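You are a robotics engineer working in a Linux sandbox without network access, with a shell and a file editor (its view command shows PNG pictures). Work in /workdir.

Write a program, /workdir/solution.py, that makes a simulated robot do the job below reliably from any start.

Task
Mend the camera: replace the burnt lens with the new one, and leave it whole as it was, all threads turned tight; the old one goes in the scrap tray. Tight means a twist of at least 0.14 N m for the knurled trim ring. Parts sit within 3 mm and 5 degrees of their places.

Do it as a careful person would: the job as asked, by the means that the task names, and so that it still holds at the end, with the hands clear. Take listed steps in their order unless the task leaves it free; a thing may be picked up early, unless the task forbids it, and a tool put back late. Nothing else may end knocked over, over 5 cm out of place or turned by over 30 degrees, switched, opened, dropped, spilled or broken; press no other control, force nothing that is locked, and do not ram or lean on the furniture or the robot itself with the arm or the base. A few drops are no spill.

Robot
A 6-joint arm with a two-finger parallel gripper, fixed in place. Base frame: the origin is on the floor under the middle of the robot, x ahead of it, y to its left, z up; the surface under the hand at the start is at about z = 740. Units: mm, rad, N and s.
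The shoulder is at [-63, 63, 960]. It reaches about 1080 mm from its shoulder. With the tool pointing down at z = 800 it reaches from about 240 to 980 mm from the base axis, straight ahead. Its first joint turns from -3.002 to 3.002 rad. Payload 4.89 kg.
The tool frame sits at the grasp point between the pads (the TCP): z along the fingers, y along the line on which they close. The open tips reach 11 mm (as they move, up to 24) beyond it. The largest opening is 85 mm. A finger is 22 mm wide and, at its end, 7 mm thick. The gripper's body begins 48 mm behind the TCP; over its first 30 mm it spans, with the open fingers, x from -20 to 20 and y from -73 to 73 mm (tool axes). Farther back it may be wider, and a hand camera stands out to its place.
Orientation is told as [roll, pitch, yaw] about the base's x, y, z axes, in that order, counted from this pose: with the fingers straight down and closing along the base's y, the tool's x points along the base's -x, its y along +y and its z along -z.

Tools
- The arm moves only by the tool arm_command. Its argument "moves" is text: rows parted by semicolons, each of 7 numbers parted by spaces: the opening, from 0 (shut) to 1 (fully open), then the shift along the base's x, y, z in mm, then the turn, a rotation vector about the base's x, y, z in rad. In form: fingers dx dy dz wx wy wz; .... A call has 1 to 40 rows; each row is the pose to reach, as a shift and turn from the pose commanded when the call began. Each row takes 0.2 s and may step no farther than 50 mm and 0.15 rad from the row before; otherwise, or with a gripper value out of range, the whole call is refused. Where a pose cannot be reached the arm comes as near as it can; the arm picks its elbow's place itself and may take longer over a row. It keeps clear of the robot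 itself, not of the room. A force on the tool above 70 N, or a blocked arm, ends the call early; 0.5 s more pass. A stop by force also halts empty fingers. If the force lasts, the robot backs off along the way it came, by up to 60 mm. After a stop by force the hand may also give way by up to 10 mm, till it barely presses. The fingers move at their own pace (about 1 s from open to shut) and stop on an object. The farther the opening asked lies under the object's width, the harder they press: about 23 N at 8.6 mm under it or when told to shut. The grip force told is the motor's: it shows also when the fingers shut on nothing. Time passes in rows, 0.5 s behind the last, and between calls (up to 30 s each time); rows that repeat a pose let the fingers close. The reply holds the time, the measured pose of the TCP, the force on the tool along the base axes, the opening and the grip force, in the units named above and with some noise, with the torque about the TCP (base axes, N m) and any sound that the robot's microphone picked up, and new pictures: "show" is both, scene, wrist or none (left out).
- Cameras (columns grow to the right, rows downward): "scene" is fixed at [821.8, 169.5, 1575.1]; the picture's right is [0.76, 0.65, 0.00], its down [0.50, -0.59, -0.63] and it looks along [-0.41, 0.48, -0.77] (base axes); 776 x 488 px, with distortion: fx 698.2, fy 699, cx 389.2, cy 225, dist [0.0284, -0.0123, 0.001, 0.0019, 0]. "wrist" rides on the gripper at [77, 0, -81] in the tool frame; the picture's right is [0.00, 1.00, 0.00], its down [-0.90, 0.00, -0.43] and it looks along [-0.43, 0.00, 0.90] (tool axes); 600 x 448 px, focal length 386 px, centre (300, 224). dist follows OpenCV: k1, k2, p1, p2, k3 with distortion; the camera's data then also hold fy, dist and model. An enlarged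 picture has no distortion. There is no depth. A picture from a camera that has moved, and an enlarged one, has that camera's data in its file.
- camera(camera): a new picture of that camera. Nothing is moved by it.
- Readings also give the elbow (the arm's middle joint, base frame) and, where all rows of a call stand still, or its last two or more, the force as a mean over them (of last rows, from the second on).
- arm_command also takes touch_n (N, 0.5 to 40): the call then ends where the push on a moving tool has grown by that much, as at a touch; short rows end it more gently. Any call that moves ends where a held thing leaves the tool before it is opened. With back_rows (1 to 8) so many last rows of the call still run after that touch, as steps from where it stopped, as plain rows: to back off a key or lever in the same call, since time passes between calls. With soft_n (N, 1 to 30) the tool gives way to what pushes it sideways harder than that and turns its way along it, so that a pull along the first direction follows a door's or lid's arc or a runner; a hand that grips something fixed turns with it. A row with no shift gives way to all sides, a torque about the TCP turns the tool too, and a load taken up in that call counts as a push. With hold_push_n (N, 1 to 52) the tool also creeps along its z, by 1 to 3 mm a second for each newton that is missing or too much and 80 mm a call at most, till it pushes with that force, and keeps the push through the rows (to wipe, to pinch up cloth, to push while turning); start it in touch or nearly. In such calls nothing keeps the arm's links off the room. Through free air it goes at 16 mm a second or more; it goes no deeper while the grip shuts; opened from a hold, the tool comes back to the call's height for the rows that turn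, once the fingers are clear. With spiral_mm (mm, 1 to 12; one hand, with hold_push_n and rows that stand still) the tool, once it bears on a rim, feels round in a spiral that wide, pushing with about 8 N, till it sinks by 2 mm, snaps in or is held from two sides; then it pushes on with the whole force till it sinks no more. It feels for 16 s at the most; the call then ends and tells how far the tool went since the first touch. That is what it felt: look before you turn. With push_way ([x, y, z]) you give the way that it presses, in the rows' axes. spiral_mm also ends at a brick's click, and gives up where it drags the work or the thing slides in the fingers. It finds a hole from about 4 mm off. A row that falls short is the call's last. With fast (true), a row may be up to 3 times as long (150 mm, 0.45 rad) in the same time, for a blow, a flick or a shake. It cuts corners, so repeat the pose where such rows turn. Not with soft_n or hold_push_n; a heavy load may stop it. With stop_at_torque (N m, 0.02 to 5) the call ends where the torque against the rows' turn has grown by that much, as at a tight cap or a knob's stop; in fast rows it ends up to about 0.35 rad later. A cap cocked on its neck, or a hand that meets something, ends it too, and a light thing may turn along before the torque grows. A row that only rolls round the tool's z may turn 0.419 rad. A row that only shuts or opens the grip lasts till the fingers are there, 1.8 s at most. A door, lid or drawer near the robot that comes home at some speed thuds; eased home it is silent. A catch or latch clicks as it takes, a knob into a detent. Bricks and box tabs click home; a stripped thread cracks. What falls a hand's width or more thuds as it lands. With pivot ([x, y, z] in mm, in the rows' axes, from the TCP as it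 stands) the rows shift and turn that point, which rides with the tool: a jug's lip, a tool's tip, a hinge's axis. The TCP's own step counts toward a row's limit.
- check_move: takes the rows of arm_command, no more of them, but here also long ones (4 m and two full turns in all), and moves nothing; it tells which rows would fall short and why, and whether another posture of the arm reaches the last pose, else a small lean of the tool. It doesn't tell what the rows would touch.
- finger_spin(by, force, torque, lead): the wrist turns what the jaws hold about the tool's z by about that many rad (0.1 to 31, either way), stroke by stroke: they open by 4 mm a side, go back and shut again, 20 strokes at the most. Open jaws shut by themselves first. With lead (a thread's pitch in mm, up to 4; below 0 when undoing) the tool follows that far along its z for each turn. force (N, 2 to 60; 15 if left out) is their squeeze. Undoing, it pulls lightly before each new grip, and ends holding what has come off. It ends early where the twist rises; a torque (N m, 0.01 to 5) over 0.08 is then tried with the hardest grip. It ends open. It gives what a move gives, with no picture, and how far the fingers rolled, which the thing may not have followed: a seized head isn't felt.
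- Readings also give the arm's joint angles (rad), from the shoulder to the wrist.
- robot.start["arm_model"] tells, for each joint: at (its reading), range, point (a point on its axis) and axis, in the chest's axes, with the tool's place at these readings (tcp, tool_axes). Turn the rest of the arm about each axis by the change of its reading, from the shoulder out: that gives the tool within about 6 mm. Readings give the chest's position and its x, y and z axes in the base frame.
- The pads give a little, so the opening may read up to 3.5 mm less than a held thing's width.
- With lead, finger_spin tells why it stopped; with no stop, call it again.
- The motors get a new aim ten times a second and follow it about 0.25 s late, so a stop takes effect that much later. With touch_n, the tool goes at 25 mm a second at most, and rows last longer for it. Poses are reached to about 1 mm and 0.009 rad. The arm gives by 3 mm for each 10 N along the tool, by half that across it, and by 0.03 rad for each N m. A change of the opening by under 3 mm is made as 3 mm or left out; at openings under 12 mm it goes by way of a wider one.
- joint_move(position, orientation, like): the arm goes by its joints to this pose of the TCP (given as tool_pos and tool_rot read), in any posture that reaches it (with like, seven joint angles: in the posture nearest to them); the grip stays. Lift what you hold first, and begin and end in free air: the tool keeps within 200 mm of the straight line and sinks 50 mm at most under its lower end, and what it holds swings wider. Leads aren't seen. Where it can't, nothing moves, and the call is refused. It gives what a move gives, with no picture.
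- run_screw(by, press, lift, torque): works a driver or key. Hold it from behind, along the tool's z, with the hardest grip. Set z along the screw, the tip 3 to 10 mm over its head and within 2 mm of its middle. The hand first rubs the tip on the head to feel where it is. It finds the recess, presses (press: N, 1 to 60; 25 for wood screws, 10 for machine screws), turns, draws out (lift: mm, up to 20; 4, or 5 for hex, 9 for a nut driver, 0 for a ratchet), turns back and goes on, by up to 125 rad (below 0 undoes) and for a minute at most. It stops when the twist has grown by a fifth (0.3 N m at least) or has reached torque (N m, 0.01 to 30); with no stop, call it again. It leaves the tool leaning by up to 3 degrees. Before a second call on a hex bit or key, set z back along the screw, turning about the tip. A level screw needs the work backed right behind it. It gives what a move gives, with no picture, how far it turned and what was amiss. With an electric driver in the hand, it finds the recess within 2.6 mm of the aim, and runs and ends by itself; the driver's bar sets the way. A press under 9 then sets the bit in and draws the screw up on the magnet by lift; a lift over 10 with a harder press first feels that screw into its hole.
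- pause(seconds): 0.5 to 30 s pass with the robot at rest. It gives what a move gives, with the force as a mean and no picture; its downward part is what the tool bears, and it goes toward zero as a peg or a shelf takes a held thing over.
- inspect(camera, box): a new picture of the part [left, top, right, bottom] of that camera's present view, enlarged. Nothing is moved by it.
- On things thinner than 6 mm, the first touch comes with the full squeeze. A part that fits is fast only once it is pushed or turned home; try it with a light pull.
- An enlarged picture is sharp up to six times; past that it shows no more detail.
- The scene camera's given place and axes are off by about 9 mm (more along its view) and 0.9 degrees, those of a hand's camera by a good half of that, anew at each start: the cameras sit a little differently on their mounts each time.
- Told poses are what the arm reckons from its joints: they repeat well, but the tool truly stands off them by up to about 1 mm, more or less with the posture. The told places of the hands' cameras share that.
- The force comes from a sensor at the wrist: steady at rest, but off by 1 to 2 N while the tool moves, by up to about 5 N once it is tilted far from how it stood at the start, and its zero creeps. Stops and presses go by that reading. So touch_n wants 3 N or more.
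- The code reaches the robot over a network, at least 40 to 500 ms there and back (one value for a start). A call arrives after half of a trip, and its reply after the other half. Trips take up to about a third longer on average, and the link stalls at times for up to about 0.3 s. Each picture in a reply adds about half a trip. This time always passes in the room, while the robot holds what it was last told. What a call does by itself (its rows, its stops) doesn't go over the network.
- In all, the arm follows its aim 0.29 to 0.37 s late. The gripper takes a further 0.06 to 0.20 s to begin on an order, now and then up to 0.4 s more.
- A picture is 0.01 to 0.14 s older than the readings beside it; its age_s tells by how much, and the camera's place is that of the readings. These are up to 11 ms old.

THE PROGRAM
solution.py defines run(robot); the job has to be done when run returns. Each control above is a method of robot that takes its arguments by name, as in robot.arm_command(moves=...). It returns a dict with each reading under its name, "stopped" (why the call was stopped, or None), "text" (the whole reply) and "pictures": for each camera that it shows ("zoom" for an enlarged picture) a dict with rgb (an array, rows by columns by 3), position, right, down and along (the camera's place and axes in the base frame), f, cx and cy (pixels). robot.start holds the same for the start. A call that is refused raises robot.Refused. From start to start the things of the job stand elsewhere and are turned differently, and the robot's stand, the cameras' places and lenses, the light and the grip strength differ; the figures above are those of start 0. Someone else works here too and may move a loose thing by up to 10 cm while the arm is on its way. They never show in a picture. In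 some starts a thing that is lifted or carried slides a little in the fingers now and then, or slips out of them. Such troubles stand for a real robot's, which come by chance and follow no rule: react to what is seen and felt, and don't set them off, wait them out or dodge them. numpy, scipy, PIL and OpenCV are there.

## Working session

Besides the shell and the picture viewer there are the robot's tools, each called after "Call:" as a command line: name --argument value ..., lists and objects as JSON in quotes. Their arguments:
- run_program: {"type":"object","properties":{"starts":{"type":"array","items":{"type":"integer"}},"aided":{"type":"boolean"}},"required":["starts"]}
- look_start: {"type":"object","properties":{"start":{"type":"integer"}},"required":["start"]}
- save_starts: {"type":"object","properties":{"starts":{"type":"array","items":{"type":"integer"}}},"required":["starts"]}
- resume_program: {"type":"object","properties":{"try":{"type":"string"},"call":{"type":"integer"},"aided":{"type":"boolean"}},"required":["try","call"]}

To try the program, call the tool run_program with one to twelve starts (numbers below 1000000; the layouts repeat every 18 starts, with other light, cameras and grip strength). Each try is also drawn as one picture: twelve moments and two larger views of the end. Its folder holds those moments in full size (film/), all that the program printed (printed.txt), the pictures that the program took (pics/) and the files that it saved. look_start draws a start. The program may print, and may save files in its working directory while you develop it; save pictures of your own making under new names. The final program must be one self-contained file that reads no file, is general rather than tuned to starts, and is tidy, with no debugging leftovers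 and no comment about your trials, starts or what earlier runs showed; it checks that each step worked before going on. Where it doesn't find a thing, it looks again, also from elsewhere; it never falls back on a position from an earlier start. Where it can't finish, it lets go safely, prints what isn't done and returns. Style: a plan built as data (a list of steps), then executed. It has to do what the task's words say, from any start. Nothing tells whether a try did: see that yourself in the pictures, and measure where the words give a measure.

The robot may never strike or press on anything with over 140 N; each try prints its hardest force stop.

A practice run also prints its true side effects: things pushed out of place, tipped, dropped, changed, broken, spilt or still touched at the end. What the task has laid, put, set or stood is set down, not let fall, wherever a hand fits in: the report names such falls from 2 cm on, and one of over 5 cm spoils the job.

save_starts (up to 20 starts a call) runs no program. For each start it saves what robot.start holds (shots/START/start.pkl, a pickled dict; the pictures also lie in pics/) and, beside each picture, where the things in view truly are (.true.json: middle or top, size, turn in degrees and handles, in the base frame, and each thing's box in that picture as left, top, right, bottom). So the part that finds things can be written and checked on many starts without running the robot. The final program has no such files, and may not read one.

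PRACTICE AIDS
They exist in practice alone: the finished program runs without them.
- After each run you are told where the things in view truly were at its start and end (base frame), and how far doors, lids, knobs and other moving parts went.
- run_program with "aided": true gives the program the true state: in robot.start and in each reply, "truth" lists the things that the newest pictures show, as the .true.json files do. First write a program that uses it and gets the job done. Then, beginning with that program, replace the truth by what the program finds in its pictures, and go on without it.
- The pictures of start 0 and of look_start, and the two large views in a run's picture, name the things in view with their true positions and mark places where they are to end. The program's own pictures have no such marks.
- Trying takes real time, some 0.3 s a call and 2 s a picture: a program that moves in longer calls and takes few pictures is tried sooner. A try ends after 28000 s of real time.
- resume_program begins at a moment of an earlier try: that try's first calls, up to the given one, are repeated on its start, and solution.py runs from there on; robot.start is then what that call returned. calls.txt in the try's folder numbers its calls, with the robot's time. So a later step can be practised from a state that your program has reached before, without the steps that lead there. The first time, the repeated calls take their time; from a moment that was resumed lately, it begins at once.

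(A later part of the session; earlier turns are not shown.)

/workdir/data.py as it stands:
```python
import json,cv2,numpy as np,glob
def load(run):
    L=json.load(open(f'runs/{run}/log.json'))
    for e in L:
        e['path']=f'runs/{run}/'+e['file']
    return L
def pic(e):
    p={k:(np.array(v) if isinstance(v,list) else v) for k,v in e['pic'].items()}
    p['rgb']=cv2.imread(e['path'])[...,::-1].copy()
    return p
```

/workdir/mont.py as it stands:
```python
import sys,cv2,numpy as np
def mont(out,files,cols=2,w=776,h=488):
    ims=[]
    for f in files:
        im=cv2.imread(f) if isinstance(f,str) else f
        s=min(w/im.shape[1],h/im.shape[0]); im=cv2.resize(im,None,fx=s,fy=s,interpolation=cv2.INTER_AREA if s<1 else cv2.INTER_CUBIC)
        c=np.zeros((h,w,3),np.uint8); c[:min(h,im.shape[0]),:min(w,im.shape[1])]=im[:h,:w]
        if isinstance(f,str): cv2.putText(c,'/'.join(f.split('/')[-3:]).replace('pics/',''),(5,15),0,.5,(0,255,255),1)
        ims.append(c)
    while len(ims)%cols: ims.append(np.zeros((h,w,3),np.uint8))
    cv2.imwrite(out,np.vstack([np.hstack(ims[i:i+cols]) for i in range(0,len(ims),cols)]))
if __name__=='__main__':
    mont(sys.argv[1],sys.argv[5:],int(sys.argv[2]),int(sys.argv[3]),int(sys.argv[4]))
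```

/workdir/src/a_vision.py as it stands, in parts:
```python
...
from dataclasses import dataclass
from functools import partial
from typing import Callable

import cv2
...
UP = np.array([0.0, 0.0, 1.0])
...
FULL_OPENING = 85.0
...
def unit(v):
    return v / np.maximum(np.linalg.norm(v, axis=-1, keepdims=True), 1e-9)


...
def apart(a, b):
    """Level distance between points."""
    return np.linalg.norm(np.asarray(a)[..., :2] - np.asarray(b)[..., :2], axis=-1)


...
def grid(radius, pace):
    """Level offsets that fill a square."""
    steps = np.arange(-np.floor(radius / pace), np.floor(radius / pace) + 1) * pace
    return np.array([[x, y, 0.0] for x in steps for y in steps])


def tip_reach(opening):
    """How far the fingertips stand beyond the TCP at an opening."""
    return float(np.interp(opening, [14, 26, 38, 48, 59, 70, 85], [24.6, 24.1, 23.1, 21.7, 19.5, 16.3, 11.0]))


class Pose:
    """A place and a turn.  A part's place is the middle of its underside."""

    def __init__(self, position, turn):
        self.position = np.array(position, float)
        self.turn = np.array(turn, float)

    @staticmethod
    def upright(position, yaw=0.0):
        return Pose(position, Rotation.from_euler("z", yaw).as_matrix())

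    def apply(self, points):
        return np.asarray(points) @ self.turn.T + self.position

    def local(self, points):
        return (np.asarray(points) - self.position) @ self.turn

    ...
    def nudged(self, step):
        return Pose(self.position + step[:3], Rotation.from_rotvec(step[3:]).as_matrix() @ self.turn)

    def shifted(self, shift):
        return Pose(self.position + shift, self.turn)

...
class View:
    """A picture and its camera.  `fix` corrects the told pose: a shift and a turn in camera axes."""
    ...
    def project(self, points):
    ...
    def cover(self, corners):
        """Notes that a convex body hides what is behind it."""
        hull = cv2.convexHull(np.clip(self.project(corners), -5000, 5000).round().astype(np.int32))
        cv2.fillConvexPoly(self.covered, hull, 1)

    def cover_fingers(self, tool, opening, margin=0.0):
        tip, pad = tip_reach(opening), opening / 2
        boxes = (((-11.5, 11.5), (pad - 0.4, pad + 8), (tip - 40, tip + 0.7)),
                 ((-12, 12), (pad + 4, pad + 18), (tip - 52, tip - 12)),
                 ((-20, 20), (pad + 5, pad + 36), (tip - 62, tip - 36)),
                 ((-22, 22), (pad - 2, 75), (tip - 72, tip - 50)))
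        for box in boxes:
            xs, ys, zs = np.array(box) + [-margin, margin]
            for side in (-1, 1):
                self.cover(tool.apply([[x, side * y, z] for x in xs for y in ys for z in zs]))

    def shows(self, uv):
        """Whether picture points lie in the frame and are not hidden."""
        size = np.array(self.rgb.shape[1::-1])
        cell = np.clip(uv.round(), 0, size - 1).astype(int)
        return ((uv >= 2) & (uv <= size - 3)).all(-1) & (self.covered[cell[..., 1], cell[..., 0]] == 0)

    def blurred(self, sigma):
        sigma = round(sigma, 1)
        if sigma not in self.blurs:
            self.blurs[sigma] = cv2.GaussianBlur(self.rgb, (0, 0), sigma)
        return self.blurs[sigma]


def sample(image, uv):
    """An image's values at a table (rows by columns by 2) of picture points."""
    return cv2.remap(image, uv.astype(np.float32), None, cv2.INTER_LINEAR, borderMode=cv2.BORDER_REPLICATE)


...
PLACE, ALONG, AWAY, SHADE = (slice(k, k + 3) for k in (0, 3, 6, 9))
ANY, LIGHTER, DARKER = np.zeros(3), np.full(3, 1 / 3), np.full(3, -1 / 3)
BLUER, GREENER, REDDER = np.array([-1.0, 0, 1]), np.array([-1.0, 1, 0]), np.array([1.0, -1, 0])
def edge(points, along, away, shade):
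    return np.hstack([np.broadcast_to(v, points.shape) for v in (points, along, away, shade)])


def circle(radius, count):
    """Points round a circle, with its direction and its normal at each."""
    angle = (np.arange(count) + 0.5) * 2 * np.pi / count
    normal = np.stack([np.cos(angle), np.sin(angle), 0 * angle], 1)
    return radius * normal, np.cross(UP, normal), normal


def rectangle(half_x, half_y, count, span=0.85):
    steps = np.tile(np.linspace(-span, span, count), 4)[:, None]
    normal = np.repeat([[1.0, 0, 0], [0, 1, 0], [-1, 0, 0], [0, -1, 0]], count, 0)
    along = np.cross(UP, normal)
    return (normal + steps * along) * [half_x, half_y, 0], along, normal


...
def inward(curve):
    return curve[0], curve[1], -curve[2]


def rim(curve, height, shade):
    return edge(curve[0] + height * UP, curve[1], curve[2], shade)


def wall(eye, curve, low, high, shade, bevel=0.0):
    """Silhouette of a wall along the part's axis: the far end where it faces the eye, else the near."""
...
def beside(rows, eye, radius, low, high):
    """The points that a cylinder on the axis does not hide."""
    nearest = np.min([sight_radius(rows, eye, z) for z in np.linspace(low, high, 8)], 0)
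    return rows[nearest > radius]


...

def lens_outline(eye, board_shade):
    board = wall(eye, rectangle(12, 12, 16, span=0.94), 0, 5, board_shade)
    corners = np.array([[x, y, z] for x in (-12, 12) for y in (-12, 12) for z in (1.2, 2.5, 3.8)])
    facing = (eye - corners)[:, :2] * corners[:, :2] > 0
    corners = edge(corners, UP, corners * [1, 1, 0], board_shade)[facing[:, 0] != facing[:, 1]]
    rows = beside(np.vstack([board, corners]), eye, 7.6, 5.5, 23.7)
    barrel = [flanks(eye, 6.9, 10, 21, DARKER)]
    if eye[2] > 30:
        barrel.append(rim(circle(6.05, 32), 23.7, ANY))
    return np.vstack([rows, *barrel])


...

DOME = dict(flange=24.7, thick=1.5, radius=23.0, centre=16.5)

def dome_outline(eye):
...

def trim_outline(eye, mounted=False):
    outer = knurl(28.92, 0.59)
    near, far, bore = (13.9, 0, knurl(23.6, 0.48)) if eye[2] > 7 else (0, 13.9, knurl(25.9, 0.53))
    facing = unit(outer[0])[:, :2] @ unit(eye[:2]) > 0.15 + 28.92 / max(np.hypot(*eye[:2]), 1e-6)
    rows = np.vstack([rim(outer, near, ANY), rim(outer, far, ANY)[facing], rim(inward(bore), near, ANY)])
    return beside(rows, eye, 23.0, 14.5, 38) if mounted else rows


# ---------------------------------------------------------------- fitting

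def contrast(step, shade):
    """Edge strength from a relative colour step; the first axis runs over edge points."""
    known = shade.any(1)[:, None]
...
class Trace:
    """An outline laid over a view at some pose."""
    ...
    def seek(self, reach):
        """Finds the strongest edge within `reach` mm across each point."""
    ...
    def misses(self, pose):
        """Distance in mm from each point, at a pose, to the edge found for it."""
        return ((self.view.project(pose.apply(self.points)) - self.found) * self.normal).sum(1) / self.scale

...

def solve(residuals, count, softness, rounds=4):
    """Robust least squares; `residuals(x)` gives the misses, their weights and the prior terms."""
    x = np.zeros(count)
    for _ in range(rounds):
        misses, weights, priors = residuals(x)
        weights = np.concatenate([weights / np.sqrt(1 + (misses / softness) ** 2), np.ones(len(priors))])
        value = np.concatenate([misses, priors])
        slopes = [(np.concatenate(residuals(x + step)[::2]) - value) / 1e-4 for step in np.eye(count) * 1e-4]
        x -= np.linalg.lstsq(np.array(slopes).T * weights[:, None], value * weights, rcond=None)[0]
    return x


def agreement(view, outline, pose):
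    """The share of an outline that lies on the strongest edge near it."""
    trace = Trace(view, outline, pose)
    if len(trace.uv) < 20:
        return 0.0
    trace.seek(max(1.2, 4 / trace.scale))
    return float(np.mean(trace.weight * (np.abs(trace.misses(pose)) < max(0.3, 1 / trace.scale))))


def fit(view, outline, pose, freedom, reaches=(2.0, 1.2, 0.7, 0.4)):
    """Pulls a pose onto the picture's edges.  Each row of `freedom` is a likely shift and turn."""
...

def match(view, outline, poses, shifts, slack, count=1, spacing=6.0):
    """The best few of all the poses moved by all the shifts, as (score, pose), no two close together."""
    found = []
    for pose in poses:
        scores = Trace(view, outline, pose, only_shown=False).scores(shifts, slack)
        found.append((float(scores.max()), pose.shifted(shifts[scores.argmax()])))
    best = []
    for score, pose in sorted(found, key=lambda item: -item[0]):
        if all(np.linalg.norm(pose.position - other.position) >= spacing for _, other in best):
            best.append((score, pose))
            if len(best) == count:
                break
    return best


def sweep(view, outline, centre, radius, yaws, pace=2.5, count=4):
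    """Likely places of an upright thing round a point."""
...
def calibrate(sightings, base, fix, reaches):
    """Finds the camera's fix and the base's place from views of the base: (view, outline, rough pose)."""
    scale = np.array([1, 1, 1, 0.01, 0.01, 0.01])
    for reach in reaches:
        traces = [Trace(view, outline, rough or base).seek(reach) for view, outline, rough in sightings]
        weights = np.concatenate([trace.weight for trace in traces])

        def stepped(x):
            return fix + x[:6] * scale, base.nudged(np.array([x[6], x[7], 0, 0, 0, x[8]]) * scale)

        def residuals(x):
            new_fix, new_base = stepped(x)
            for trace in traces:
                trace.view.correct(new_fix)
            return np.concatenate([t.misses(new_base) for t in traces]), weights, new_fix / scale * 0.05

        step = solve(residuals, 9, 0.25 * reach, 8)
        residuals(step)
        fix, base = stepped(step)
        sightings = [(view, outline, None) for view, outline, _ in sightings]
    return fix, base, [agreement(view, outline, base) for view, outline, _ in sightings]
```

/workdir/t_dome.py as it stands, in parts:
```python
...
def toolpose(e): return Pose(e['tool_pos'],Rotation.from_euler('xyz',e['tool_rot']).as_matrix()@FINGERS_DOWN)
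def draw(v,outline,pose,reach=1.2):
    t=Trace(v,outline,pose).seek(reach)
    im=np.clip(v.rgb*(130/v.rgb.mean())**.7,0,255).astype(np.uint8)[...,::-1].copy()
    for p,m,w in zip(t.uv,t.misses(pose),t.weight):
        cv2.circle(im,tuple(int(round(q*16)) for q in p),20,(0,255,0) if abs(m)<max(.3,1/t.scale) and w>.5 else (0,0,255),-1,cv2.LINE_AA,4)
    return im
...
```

View /workdir/pics/m.png

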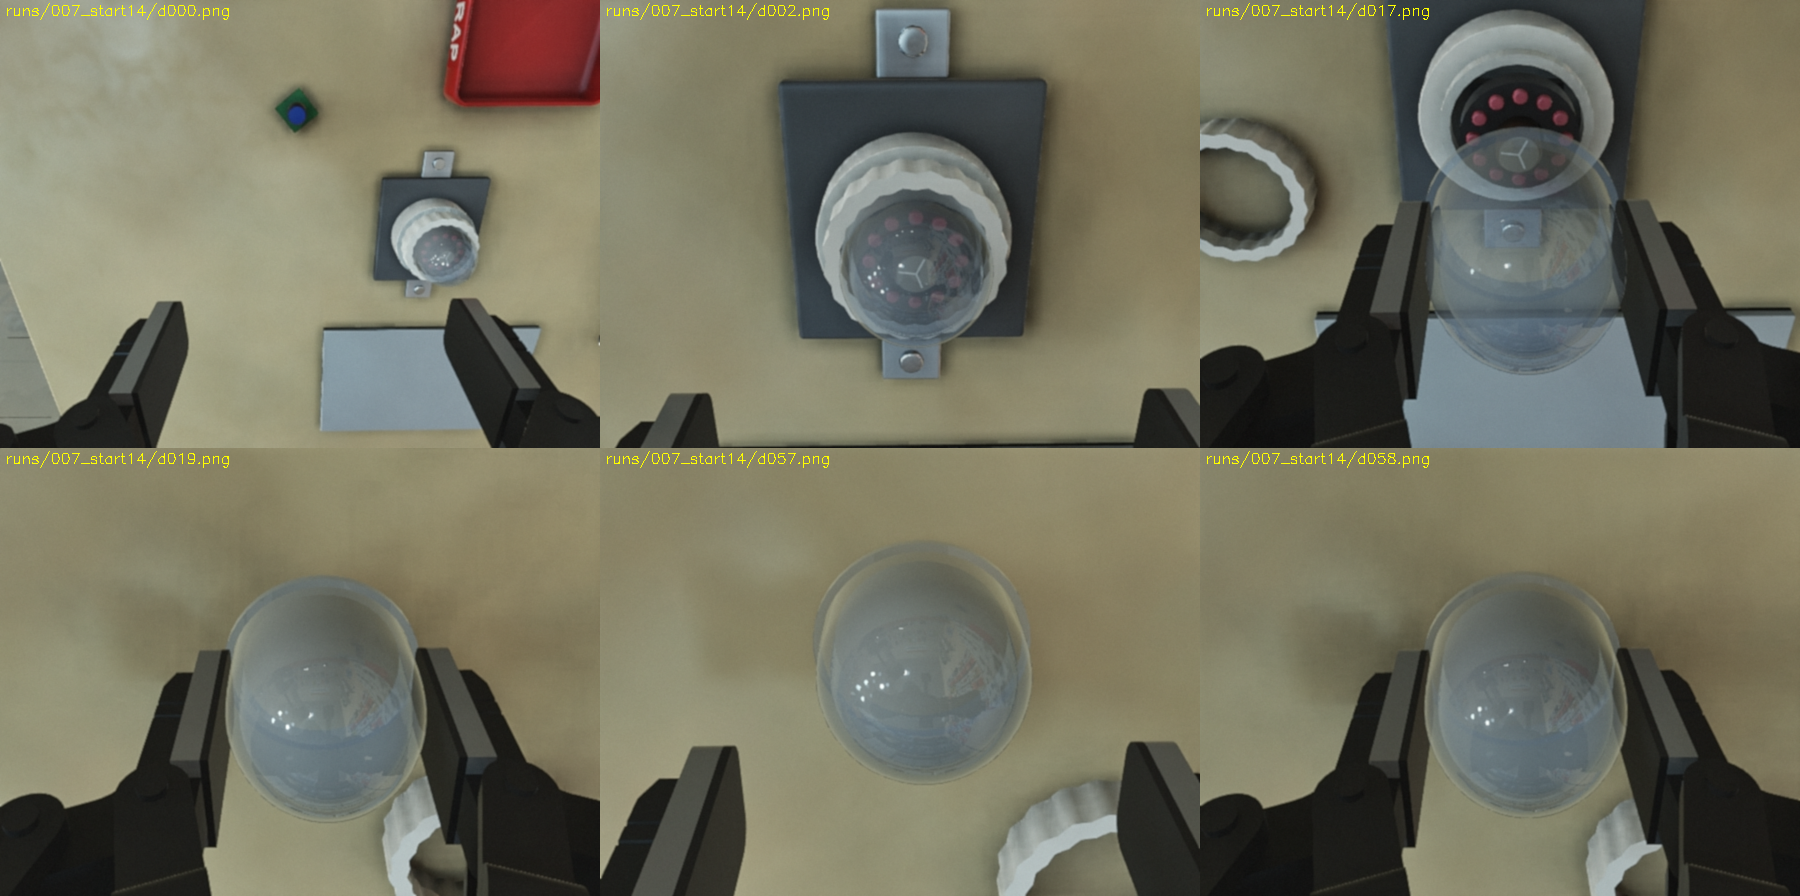

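```bash
cd /workdir && python3 - <<'E'
from data import *
from mont import mont
ims=[]
for run,i in (('007_start14',57),('007_start1',57),('007_start1',59)):
    A=load(run);im=cv2.imread(A[i]['path']).astype(np.float32)
    im=im[60:400,150:470]
    g=cv2.GaussianBlur(im,(0,0),1.2)
    ch=(g[...,0]-g[...,2])/g.mean(-1)
    L=g.mean(-1);d=(L-cv2.GaussianBlur(L,(0,0),8))/L.mean()
    ims+= [np.clip((im-im.mean())*2+128,0,255).astype(np.uint8),cv2.cvtColor(np.clip((ch-ch.mean())*400+128,0,255).astype(np.uint8),cv2.COLOR_GRAY2BGR),cv2.cvtColor(np.clip(d*900+128,0,255).astype(np.uint8),cv2.COLOR_GRAY2BGR)]
mont('pics/m.png',ims,3,480,510)
E
```

```text
(no output)
```

View /workdir/pics/m.png

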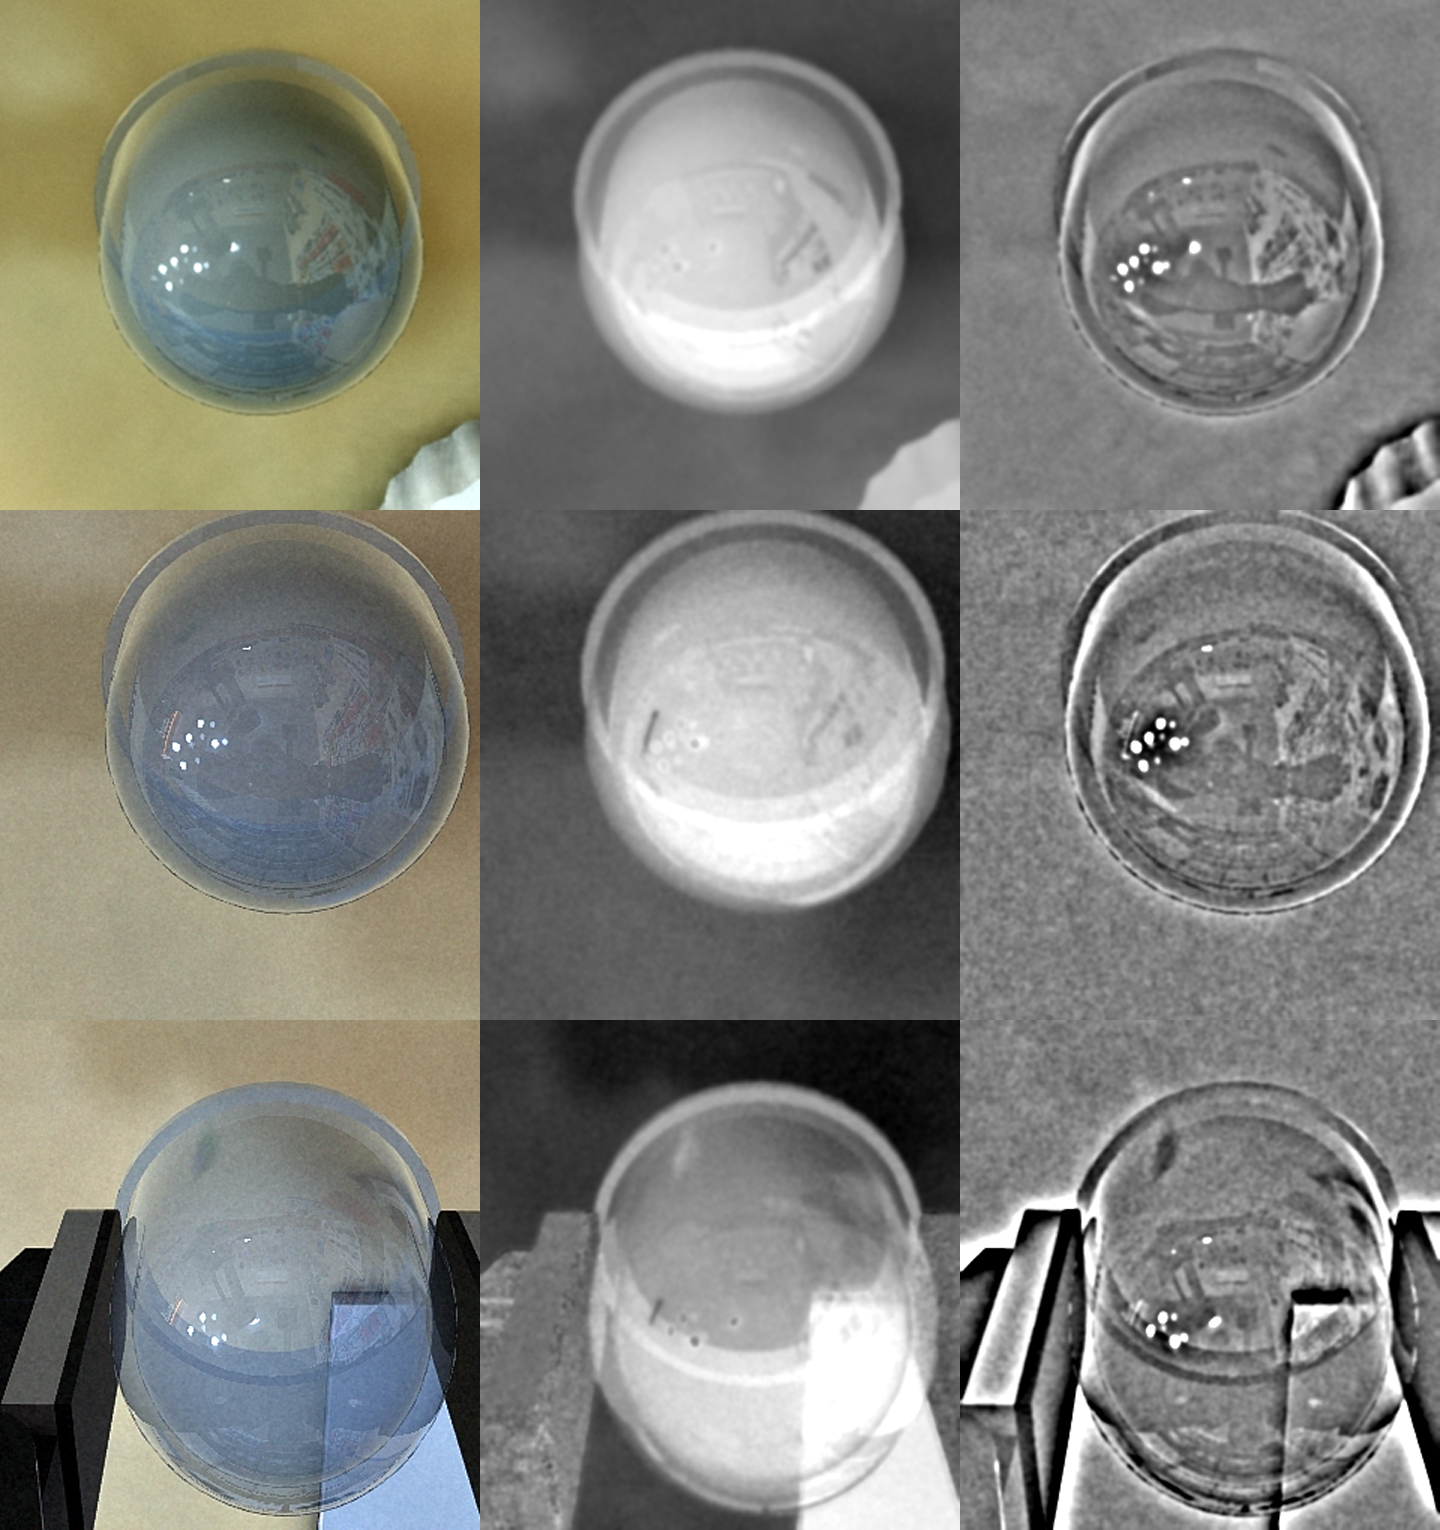

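```bash
cd /workdir && cat > t_dome2.py <<'E'
import sys;sys.path.insert(0,'src')
from a_vision import *
from data import *
from mont import mont
from t_dome import toolpose,draw
import pickle
FIX={}
for run in ('007_start1','007_start14'):
    A=load(run);c=A[2]['truth']['clear dome']['centre'];sg=[]
    for e in A:
        if e['tag'] in('cal','socket'):
            v=View(pic(e));o=partial(base_outline,closed=e['tag']=='cal');v.cover_fingers(toolpose(e),e['opening'],6)
            s,p=match(v,o,[Pose.upright([*c[:2],740+dz]) for dz in(-10,0,10)],grid(20,2),1.5)[0]
            p,q=fit(v,o,p,np.diag([3,3,8,.01,.01,.1]),(4,2.5,1.5,.8));sg.append((v,o,p))
        if e['tag'] in('survey','survey2') or e['tag'] in ('placed lamp ring',) and 0:
            v=View(pic(e));o=partial(base_outline,closed=e['tag']=='survey');v.cover_fingers(toolpose(e),e['opening'],6)
            s,p=match(v,o,[Pose.upright([*c[:2],740+dz]) for dz in(-10,0,10)],grid(20,2),1.5)[0]
            p,q=fit(v,o,p,np.diag([3,3,8,.01,.01,.1]),(4,2.5,1.5,1.5));sg.append((v,o,p))
    fix,base,ag=calibrate(sg,Pose.upright([*c[:2],740]),np.zeros(6),(1,1,.6,.5));print(fix.round(4),base.position,base.yaw,np.round(ag,2))
    FIX[run]=fix
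pickle.dump(FIX,open('fix2.pkl','wb'))
ims=[]
for run in FIX:
    A=load(run)
    for i in (57,58,59):
        e=A[i];v=View(pic(e),FIX[run]);t=e['truth']['clear dome'];c=np.array([*t['centre'][:2],t['foot_top_z'][0]])
        g=v.blurred(1.0);ch=(g[...,2]-g[...,0])/g.mean(-1)
        X,Y=np.meshgrid(np.linspace(-32,32,512),np.linspace(-32,32,512))
        uv=v.project(c+np.stack([Y,X,0*X],-1));s=sample(ch,uv)
        im=cv2.cvtColor(np.clip((s-s.mean())*500+128,0,255).astype(np.uint8),cv2.COLOR_GRAY2BGR)
        for r in (20,25):
            for a in np.arange(0,6.28,.2): cv2.circle(im,(int(256+8*r*np.cos(a)),int(256+8*r*np.sin(a))),1,(0,0,255),-1)
        ims.append(im)
mont('pics/m.png',ims,3,512,512)
E
python3 t_dome2.py
```

```text
[-6.1629e+00  2.9754e+00  8.9456e+00 -1.7000e-03 -8.0000e-03 -4.7000e-03] [510.09342173 660.14807856 740.        ] 0.0008549801248610123 [1.   0.85 0.8  0.8  0.96 0.94 0.92 0.99 1.  ]
[-6.9028e+00 -1.8368e+00 -9.8238e+00  3.0000e-04  1.2300e-02  9.1000e-03] [560.04373959 759.49439882 740.        ] -0.0006743575336899493 [0.91 0.78 0.81 0.66 0.84 0.76 0.87 0.94 0.98]
```

View /workdir/pics/m.png

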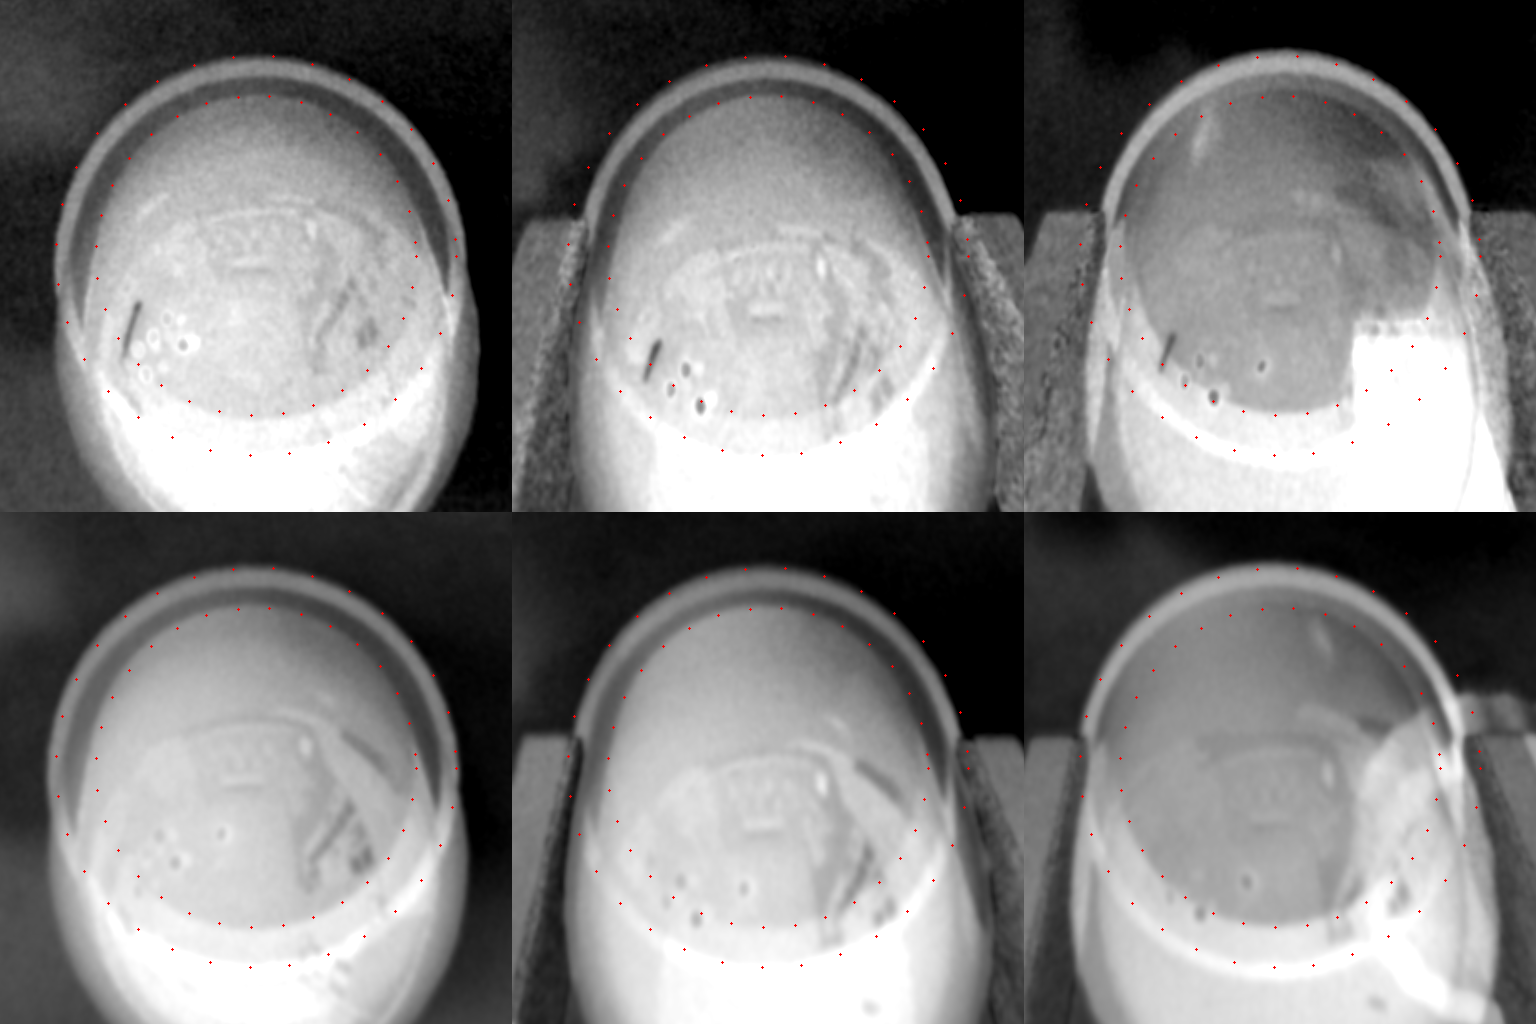

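```bash
cd /workdir && cat > t_dome3.py <<'E'
import sys;sys.path.insert(0,'src')
from a_vision import *
from data import *
from mont import mont
from t_dome import toolpose,draw
import pickle
FIX=pickle.load(open('fix2.pkl','rb'))
D=dict(flange=25.2,thick=1.2,wall=23.0,bore=20.2,radius=23.0,centre=16.5)
def rows_of(eye,D,sq,fixed=None):
    e=eye/[1+sq[0],1-sq[1],1]
    fl=wall(e,circle(D['flange'],96),0,D['thick'],BLUER)
    toward=unit(e[:2])
    wl=rim(inward(circle(D['wall'],64)),D['thick'],BLUER);wl=wl[unit(wl[:,:2])@toward>.45]
    bo=rim(inward(circle(D['bore'],64)),0,BLUER);bo=bo[unit(bo[:,:2])@toward<-.4]
    centre = D["centre"] * UP
    sight = unit(e - centre)
    across = unit(np.cross(sight, UP + [1e-6, 0, 0]))
    spokes = circle(1.0, 64)[0] @ np.array([across, np.cross(sight, across), sight])
    share = D["radius"] / np.linalg.norm(e - centre)
    normal = share * sight + np.sqrt(1 - share ** 2) * spokes
    cap = edge(centre + D["radius"] * normal, np.cross(sight, spokes), normal, ANY)[spokes[:, 2] > 0.1]
    keep=np.abs(unit(fl[:,:2])@toward+.3)>.4
    out=np.vstack([fl[keep],wl,bo,cap]);out[:,:3]*=[1+sq[0],1-sq[1],1]
    return out
S=[]
for run in FIX:
    A=load(run)
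    for i in (57,58,59,17,19,20,61):
        e=A[i];v=View(pic(e),FIX[run]);v.cover_fingers(toolpose(e),e['opening']);t=e['truth']['clear dome']
        S.append(dict(v=v,pose=Pose.upright([*t['centre'][:2],t['foot_top_z'][0]]),table=i in(57,58,20),tool=toolpose(e),held=i!=57,op=e['opening'],sq=np.array([.02,.05])*(i!=57),i=i))
from scipy.optimize import least_squares
names=list(D)
for reach in (1.5,1,.8,.6,.5):
    T=[]
    for s in S:
        o=lambda eye,s=s: rows_of(eye,D,s['sq'])
        t=Trace(s['v'],o,s['pose'],only_shown=False);t.seek(reach);t.weight*=s['v'].shows(t.uv);t.eye=s['pose'].local(s['v'].eye);T.append(t)
    n=len(S)
    def res(x,keep=False):
        d={k:D[k]+q for k,q in zip(names,x[5*n:])};m=[];w=[];pr=[]
        for k,(s,t) in enumerate(zip(S,T)):
            pose=s['pose'].shifted(x[5*k:5*k+3]);sq=s['sq']+x[5*k+3:5*k+5]*.01*s['held']
            r0=rows_of(t.eye,D,s['sq']);r=rows_of(t.eye,d,sq)
            t.points=r[:,:3] if len(r)==len(r0) else r0[:,:3]
            m.append(t.misses(pose));w.append(t.weight);pr+=[(pose.position[2]-740)*(5 if s['table'] else 0),*(x[5*k+3:5*k+5]*.1)]
            if keep: s['pose']=pose;s['sq']=sq
        if keep: D.update(d)
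        return np.concatenate(m),np.concatenate(w),np.array(pr+list(x[5*n:]*.5))
    x=solve(res,5*n+len(names),reach*.2,2);m,w,_=res(x,True)
    print(np.median(np.abs(m[w>.5])),{k:round(v,2) for k,v in D.items()})
for s in S: print(s['i'],s['pose'].position.round(2),s['tool'].local(s['pose'].position).round(2),s['op'],s['sq'].round(3),round(agreement(s['v'],lambda eye: rows_of(eye,D,s['sq']),s['pose']),2))
mont('pics/m.png',[draw(S[i]['v'],lambda eye: rows_of(eye,D,S[i]['sq']),S[i]['pose']) for i in (0,1,2,7,9,13)],3,600,448)
E
python3 t_dome3.py
```

```text
0.09181906233600762 {'flange': np.float64(25.32), 'thick': np.float64(1.88), 'wall': np.float64(23.43), 'bore': np.float64(20.23), 'radius': np.float64(23.03), 'centre': np.float64(16.24)}
0.07547583432257889 {'flange': np.float64(25.34), 'thick': np.float64(1.96), 'wall': np.float64(23.5), 'bore': np.float64(20.28), 'radius': np.float64(23.18), 'centre': np.float64(15.94)}
0.06758940146135262 {'flange': np.float64(25.33), 'thick': np.float64(2.02), 'wall': np.float64(23.5), 'bore': np.float64(20.3), 'radius': np.float64(23.27), 'centre': np.float64(15.77)}
0.061838386099769424 {'flange': np.float64(25.31), 'thick': np.float64(2.05), 'wall': np.float64(23.48), 'bore': np.float64(20.31), 'radius': np.float64(23.29), 'centre': np.float64(15.73)}
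0.058192556043322095 {'flange': np.float64(25.31), 'thick': np.float64(2.06), 'wall': np.float64(23.47), 'bore': np.float64(20.32), 'radius': np.float64(23.29), 'centre': np.float64(15.72)}
57 [549.32 550.46 740.  ] [-1.02  0.61 74.5 ] 64.8 [0. 0.] 0.76
58 [549.27 550.02 740.  ] [-0.33  0.07 28.6 ] 43.7 [-0.001  0.072] 0.75
59 [548.59 550.53 822.22] [ 0.83  0.44 27.08] 43.7 [-0.014  0.086] 0.81
17 [507.96 659.9  822.12] [ 1.4   0.35 27.47] 43.7 [-0.014  0.086] 0.72
19 [549.6  550.77 750.04] [ 0.26  0.08 28.36] 43.7 [0.    0.075] 0.86
20 [549.02 550.13 740.  ] [ 0.54  0.27 28.4 ] 43.7 [-0.001  0.071] 0.75
61 [510.03 660.83 794.57] [ 0.79  0.41 27.13] 43.7 [-0.018  0.088] 0.68
57 [530.   599.46 740.  ] [-0.61 -0.55 73.9 ] 64.7 [0. 0.] 0.65
58 [529.89 599.67 740.  ] [ 0.83 -0.54 28.7 ] 44.5 [-0.007  0.042] 0.67
59 [527.74 598.84 823.53] [ 2.41 -0.88 25.98] 44.5 [-0.026  0.065] 0.81
17 [559.74 758.66 823.02] [ 0.67 -0.49 26.28] 44.5 [-0.011  0.065] 0.65
19 [529.14 599.2  751.23] [ 0.71 -0.85 26.68] 44.5 [-0.013  0.066] 0.78
20 [530.21 599.35 740.  ] [-0.41 -0.69 28.  ] 44.5 [-0.004  0.048] 0.66
61 [558.81 759.08 794.66] [ 1.65 -0.72 27.43] 43.9 [-0.017  0.061] 0.58
```

View /workdir/pics/m.png

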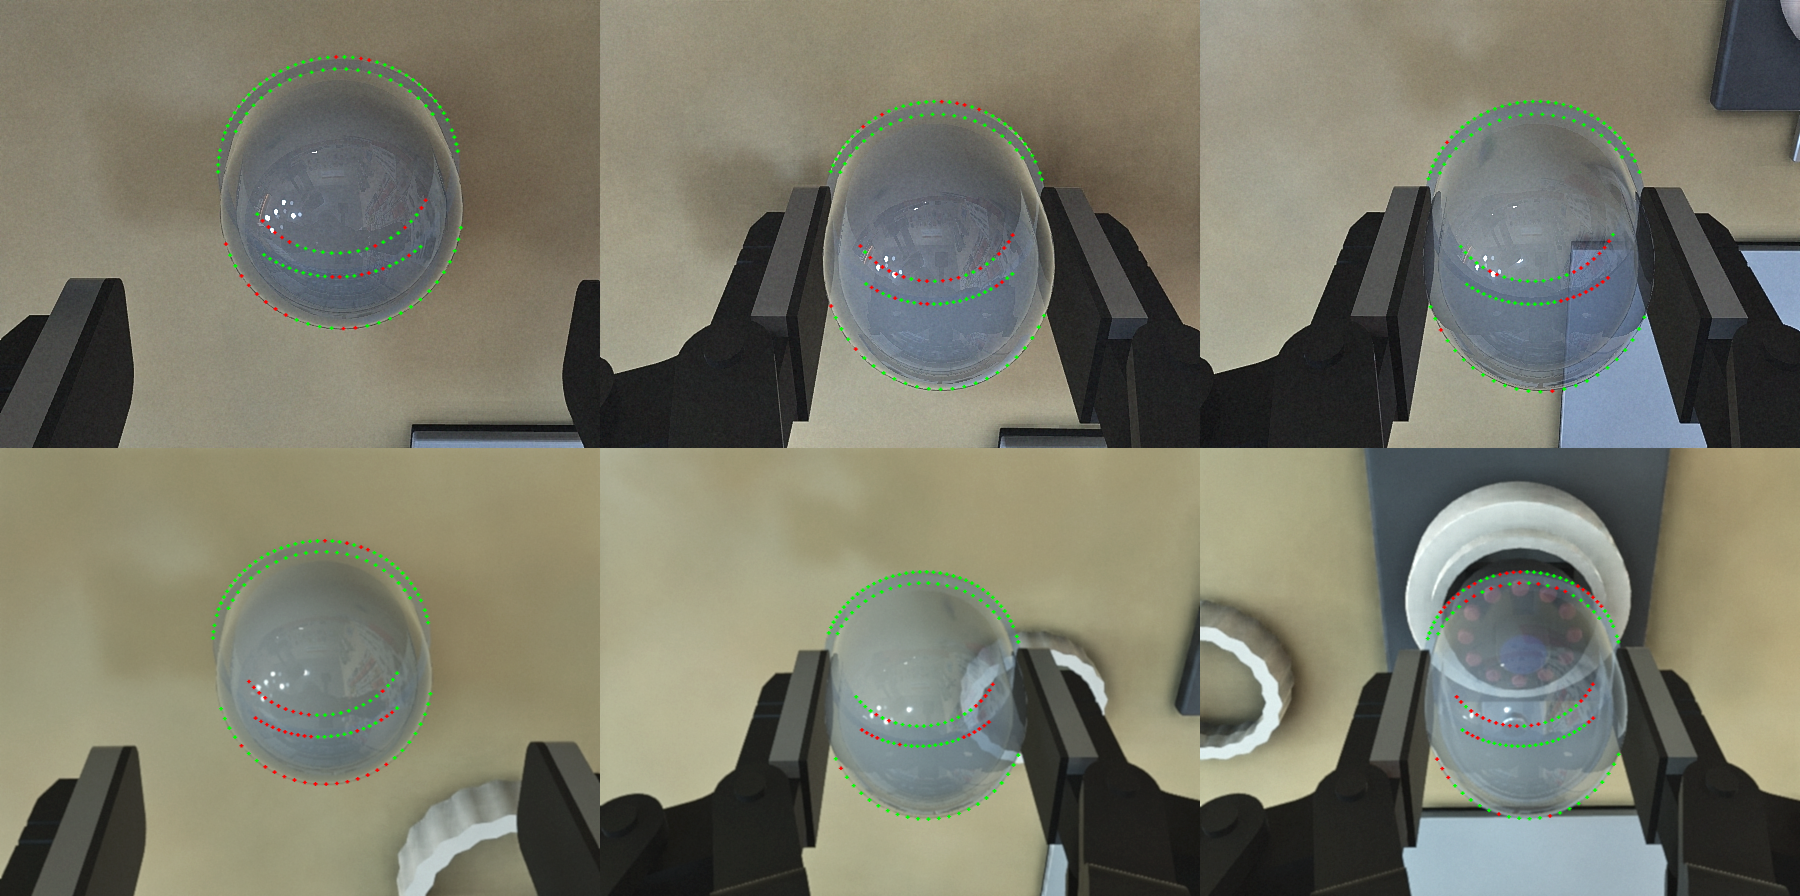

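```bash
cd /workdir && python3 - <<'E'
import re
s=open('src/a_vision.py').read()
# dome and tray
a=s.index('DOME = dict');b=s.index('def trim_outline')
s=s[:a]+'''def dome_outline(eye, gap=FULL_OPENING):
    """The far side shows through the dome.  Fingers that stand `gap` apart press it oval."""
    oval = np.array([1, min(1.0, gap / 46.9), 1])
    eye = eye / oval

    def facing(rows):
        return unit(rows[:, :2]) @ unit(eye[:2])

    flange = wall(eye, circle(25.3, 96), 0, 2, BLUER)
    root = rim(inward(circle(23.5, 64)), 2, BLUER)
    bore = rim(inward(circle(20.3, 64)), 0, BLUER)
    centre, radius = 15.8 * UP, 23.3
    sight = unit(eye - centre)
    across = unit(np.cross(sight, UP + [1e-6, 0, 0]))
    spokes = circle(1.0, 64)[0] @ np.array([across, np.cross(sight, across), sight])
    share = radius / np.linalg.norm(eye - centre)
    normal = share * sight + np.sqrt(1 - share ** 2) * spokes
    cap = edge(centre + radius * normal, np.cross(sight, spokes), normal, ANY)[normal[:, 2] > 0.25]
    rows = np.vstack([flange[np.abs(facing(flange) + 0.3) > 0.4], root[facing(root) > 0.45],
                      bore[facing(bore) < -0.4], cap])
    rows[:, PLACE] *= oval
    return rows


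'''+s[b:]
s=s.replace('''

# ---------------------------------------------------------------- fitting
''','''

def tray_outline(eye):
    return wall(eye, rectangle(60, 55, 20, span=0.8), 0, 26, REDDER)


# ---------------------------------------------------------------- fitting
''')
s=s.replace('''def lens_outline(eye, board_shade):
    board = wall(eye, rectangle(12, 12, 16, span=0.94), 0, 5, board_shade)
''','''def lens_outline(eye, board_shade, sunk=0.0):
    """The lowest `sunk` mm of the board are hidden in the socket."""
    board = wall(eye, rectangle(12, 12, 16, span=0.94), sunk, 5, board_shade)
''')
s=s.replace('''    rows = beside(np.vstack([board, corners]), eye, 7.6, 5.5, 23.7)''','''    rows = beside(np.vstack([board, corners[corners[:, 2] > sunk]]), eye, 7.6, 5.5, 23.7)''')
# hand boxes
a=s.index('    def cover_fingers');b=s.index('    def shows')
s=s[:a]+'''    def cover_fingers(self, tool, opening, margin=0.0):
        for box in finger_boxes(opening) + [[-margin], [margin]]:
            self.cover(tool.apply(list(product(*box.T))))

'''+s[b:]
s=s.replace('''class Pose:
''','''def finger_boxes(opening):
    """The fingers as boxes in the tool frame, each given by its lowest and highest corner."""
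    tip, pad = tip_reach(opening), opening / 2
    finger = np.array([[[-11.5, pad - 0.4, tip - 40], [11.5, pad + 8, tip + 0.7]],
                       [[-12, pad + 4, tip - 52], [12, pad + 18, tip - 12]],
                       [[-20, pad + 5, tip - 62], [20, pad + 36, tip - 36]],
                       [[-22, pad - 2, tip - 72], [22, 75, tip - 50]]])
    return np.vstack([finger, np.sort(finger * [1, -1, 1], axis=1)])


class Pose:
''')
s=s.replace('from functools import partial\n','from functools import partial\nfrom itertools import product\n')
a=s.index('def agreement');b=s.index('def match')
s=s[:a]+'''def agreement(views, outline, pose):
    """The share of an outline that lies on the strongest edge near it."""
    hits = [np.zeros(10)]
    for trace in traces_of(views, outline, pose):
        trace.seek(max(1.2, 4 / trace.scale))
        hits.append(trace.weight * (np.abs(trace.misses(pose)) < max(0.3, 1 / trace.scale)))
    return float(np.concatenate(hits).mean())


def fit(views, outline, pose, freedom, reaches=(2.0, 1.2, 0.7, 0.4)):
    """Pulls a pose onto the pictures' edges.  Each row of `freedom` is a likely shift and turn."""
    amounts = np.zeros(len(freedom))
    for reach in reaches:
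        traces = [trace.seek(reach) for trace in traces_of(views, outline, pose.nudged(amounts @ freedom))]
        if not traces:
            return pose, 0.0
        weights = np.concatenate([trace.weight for trace in traces])

        def residuals(x):
            moved = pose.nudged((amounts + x) @ freedom)
            return np.concatenate([trace.misses(moved) for trace in traces]), weights, 0.3 * (amounts + x)

        amounts = amounts + solve(residuals, len(freedom), max(0.25 * reach, 0.4 / traces[0].scale), 3)
    pose = pose.nudged(amounts @ freedom)
    return pose, agreement(views, outline, pose)


def best_fit(views, outline, guesses, freedom):
    return max((fit(views, outline, guess, freedom) for guess in guesses), key=lambda found: found[1])


'''+s[b:]
s=s.replace('''def solve(residuals''','''def traces_of(views, outline, pose):
    """The outline in each of the views that show enough of it."""
    return [trace for trace in (Trace(view, outline, pose) for view in views) if len(trace.uv) >= 20]


def solve(residuals''')
s=s.replace('[agreement(view, outline, base) for','[agreement([view], outline, base) for')
open('src/a_vision.py','w').write(s)
E
cat > t_scene.py <<'E'
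import sys,time,pickle,json;sys.path.insert(0,'src')
from a_vision import *
for s in range(18):
    st=pickle.load(open(f'shots/{s}/start.pkl','rb'));T={t['name']:t for t in json.load(open(f'shots/{s}/pics/000_scene.true.json'))['things']}
    v=View(st['pictures']['scene']);t0=time.time()
    c=T['clear dome']['centre'][:2]
    r=sweep(v,base_outline,np.array([0,0,740.]),1050,np.radians([0,30,60]),pace=4,count=4)
    print(s,st['tool_pos'],c,[(round(q,2),round(apart(p.position,c))) for q,p in r],round(time.time()-t0,1))
E
python3 t_scene.py
```

```text
0 [137.1, 440.5, 990.3] [610.0, 660.0] [(0.96, 16), (0.58, 952), (0.51, 421), (0.51, 256)] 5.2
1 [17.9, 589.7, 1031.8] [510.0, 660.0] [(0.96, 12), (0.82, 1806), (0.7, 1571), (0.61, 18)] 6.9
2 [391.1, 355.1, 1071.3] [510.0, 710.0] [(0.94, 12), (0.74, 1313), (0.69, 1498), (0.66, 1488)] 7.5
3 [550.9, 102.9, 995.4] [660.0, 660.0] [(0.98, 14), (0.53, 517), (0.53, 449), (0.49, 187)] 4.5
4 [214.9, 510.9, 1031.6] [610.0, 660.0] [(0.91, 16), (0.58, 1392), (0.55, 503), (0.54, 688)] 5.2
5 [383.0, 360.9, 1083.7] [560.0, 710.0] [(0.99, 16), (0.45, 429), (0.45, 215), (0.44, 105)] 1.9
6 [464.9, 244.7, 1009.1] [560.0, 660.0] [(0.98, 16), (0.61, 963), (0.56, 1248), (0.52, 536)] 4.1
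7 [222.1, 463.0, 1061.5] [510.0, 660.0] [(0.97, 8), (0.6, 1051), (0.58, 541), (0.55, 1366)] 6.4
8 [541.3, 222.8, 1035.7] [610.0, 660.0] [(0.96, 13), (0.44, 7), (0.44, 240), (0.42, 517)] 2.2
9 [531.5, 178.8, 1032.7] [610.0, 660.0] [(0.95, 20), (0.79, 1535), (0.6, 1415), (0.6, 1530)] 7.1
10 [206.8, 439.2, 1073.7] [610.0, 660.0] [(0.96, 8), (0.53, 1132), (0.52, 526), (0.52, 1125)] 3.9
11 [423.0, 337.3, 1037.6] [560.0, 660.0] [(0.99, 0), (0.54, 485), (0.44, 213), (0.44, 82)] 2.2
12 [42.0, 643.4, 988.3] [610.0, 660.0] [(0.96, 20), (0.55, 935), (0.51, 933), (0.51, 321)] 3.8
13 [26.7, 434.3, 1044.1] [610.0, 660.0] [(0.83, 30), (0.57, 633), (0.57, 481), (0.55, 387)] 4.1
14 [566.7, 195.8, 1049.1] [560.0, 760.0] [(0.96, 22), (0.48, 461), (0.45, 552), (0.43, 82)] 2.1
15 [453.4, 382.3, 1008.1] [610.0, 660.0] [(0.94, 15), (0.63, 30), (0.52, 1050), (0.49, 979)] 5.7
16 [452.2, 441.3, 1036.3] [660.0, 660.0] [(0.91, 12), (0.55, 141), (0.51, 564), (0.49, 421)] 5.8
17 [81.8, 469.4, 992.3] [510.0, 660.0] [(0.91, 16), (0.58, 548), (0.51, 151), (0.49, 266)] 4.3
```

```bash
cd /workdir && cat > t_map.py <<'E'
import sys,time,pickle,json;sys.path.insert(0,'src')
from a_vision import *
from data import *
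from mont import mont
def bare(view):
    light=np.log(view.blurred(1.5)+8)
    tint=light[...,[0,2]]-light[...,1:2]
    steep=np.hypot(*np.gradient(light,axis=(0,1))).max(-1)
    return tint,steep
ims=[]
views=[]
for run in ('007_start1','007_start14'):
    A=load(run);views+=[View(pic(A[i])) for i in (0,37)]
for s in (2,5,8,15,16): views.append(View(pickle.load(open(f'shots/{s}/start.pkl','rb'))['pictures']['wrist']))
for v in views:
    tint,steep=bare(v)
    ref=np.median(tint[:280].reshape(-1,2),0)
    d=np.linalg.norm(tint-ref,axis=-1)
    im=v.rgb[...,::-1].astype(np.uint8).copy()
    im[d>.15]=(im[d>.15]*.5+[127,0,0]);im[steep>.03]=(0,0,255)
    print(ref.round(2),np.percentile(steep[:280],[50,80]).round(4))
    ims.append(im)
mont('pics/m.png',ims,3,600,448)
E
python3 t_map.py
```

```text
[ 0.02 -0.1 ] [0.0055 0.0117]
[ 0.02 -0.09] [0.0067 0.0245]
[ 0.01 -0.17] [0.0034 0.0096]
[ 0.01 -0.17] [0.0038 0.0152]
[ 0.07 -0.11] [0.0037 0.0144]
[-0.04 -0.09] [0.0036 0.0126]
[-0.03 -0.04] [0.0047 0.0118]
[-0.01 -0.18] [0.0033 0.0084]
[ 0.01 -0.15] [0.0036 0.011 ]
```

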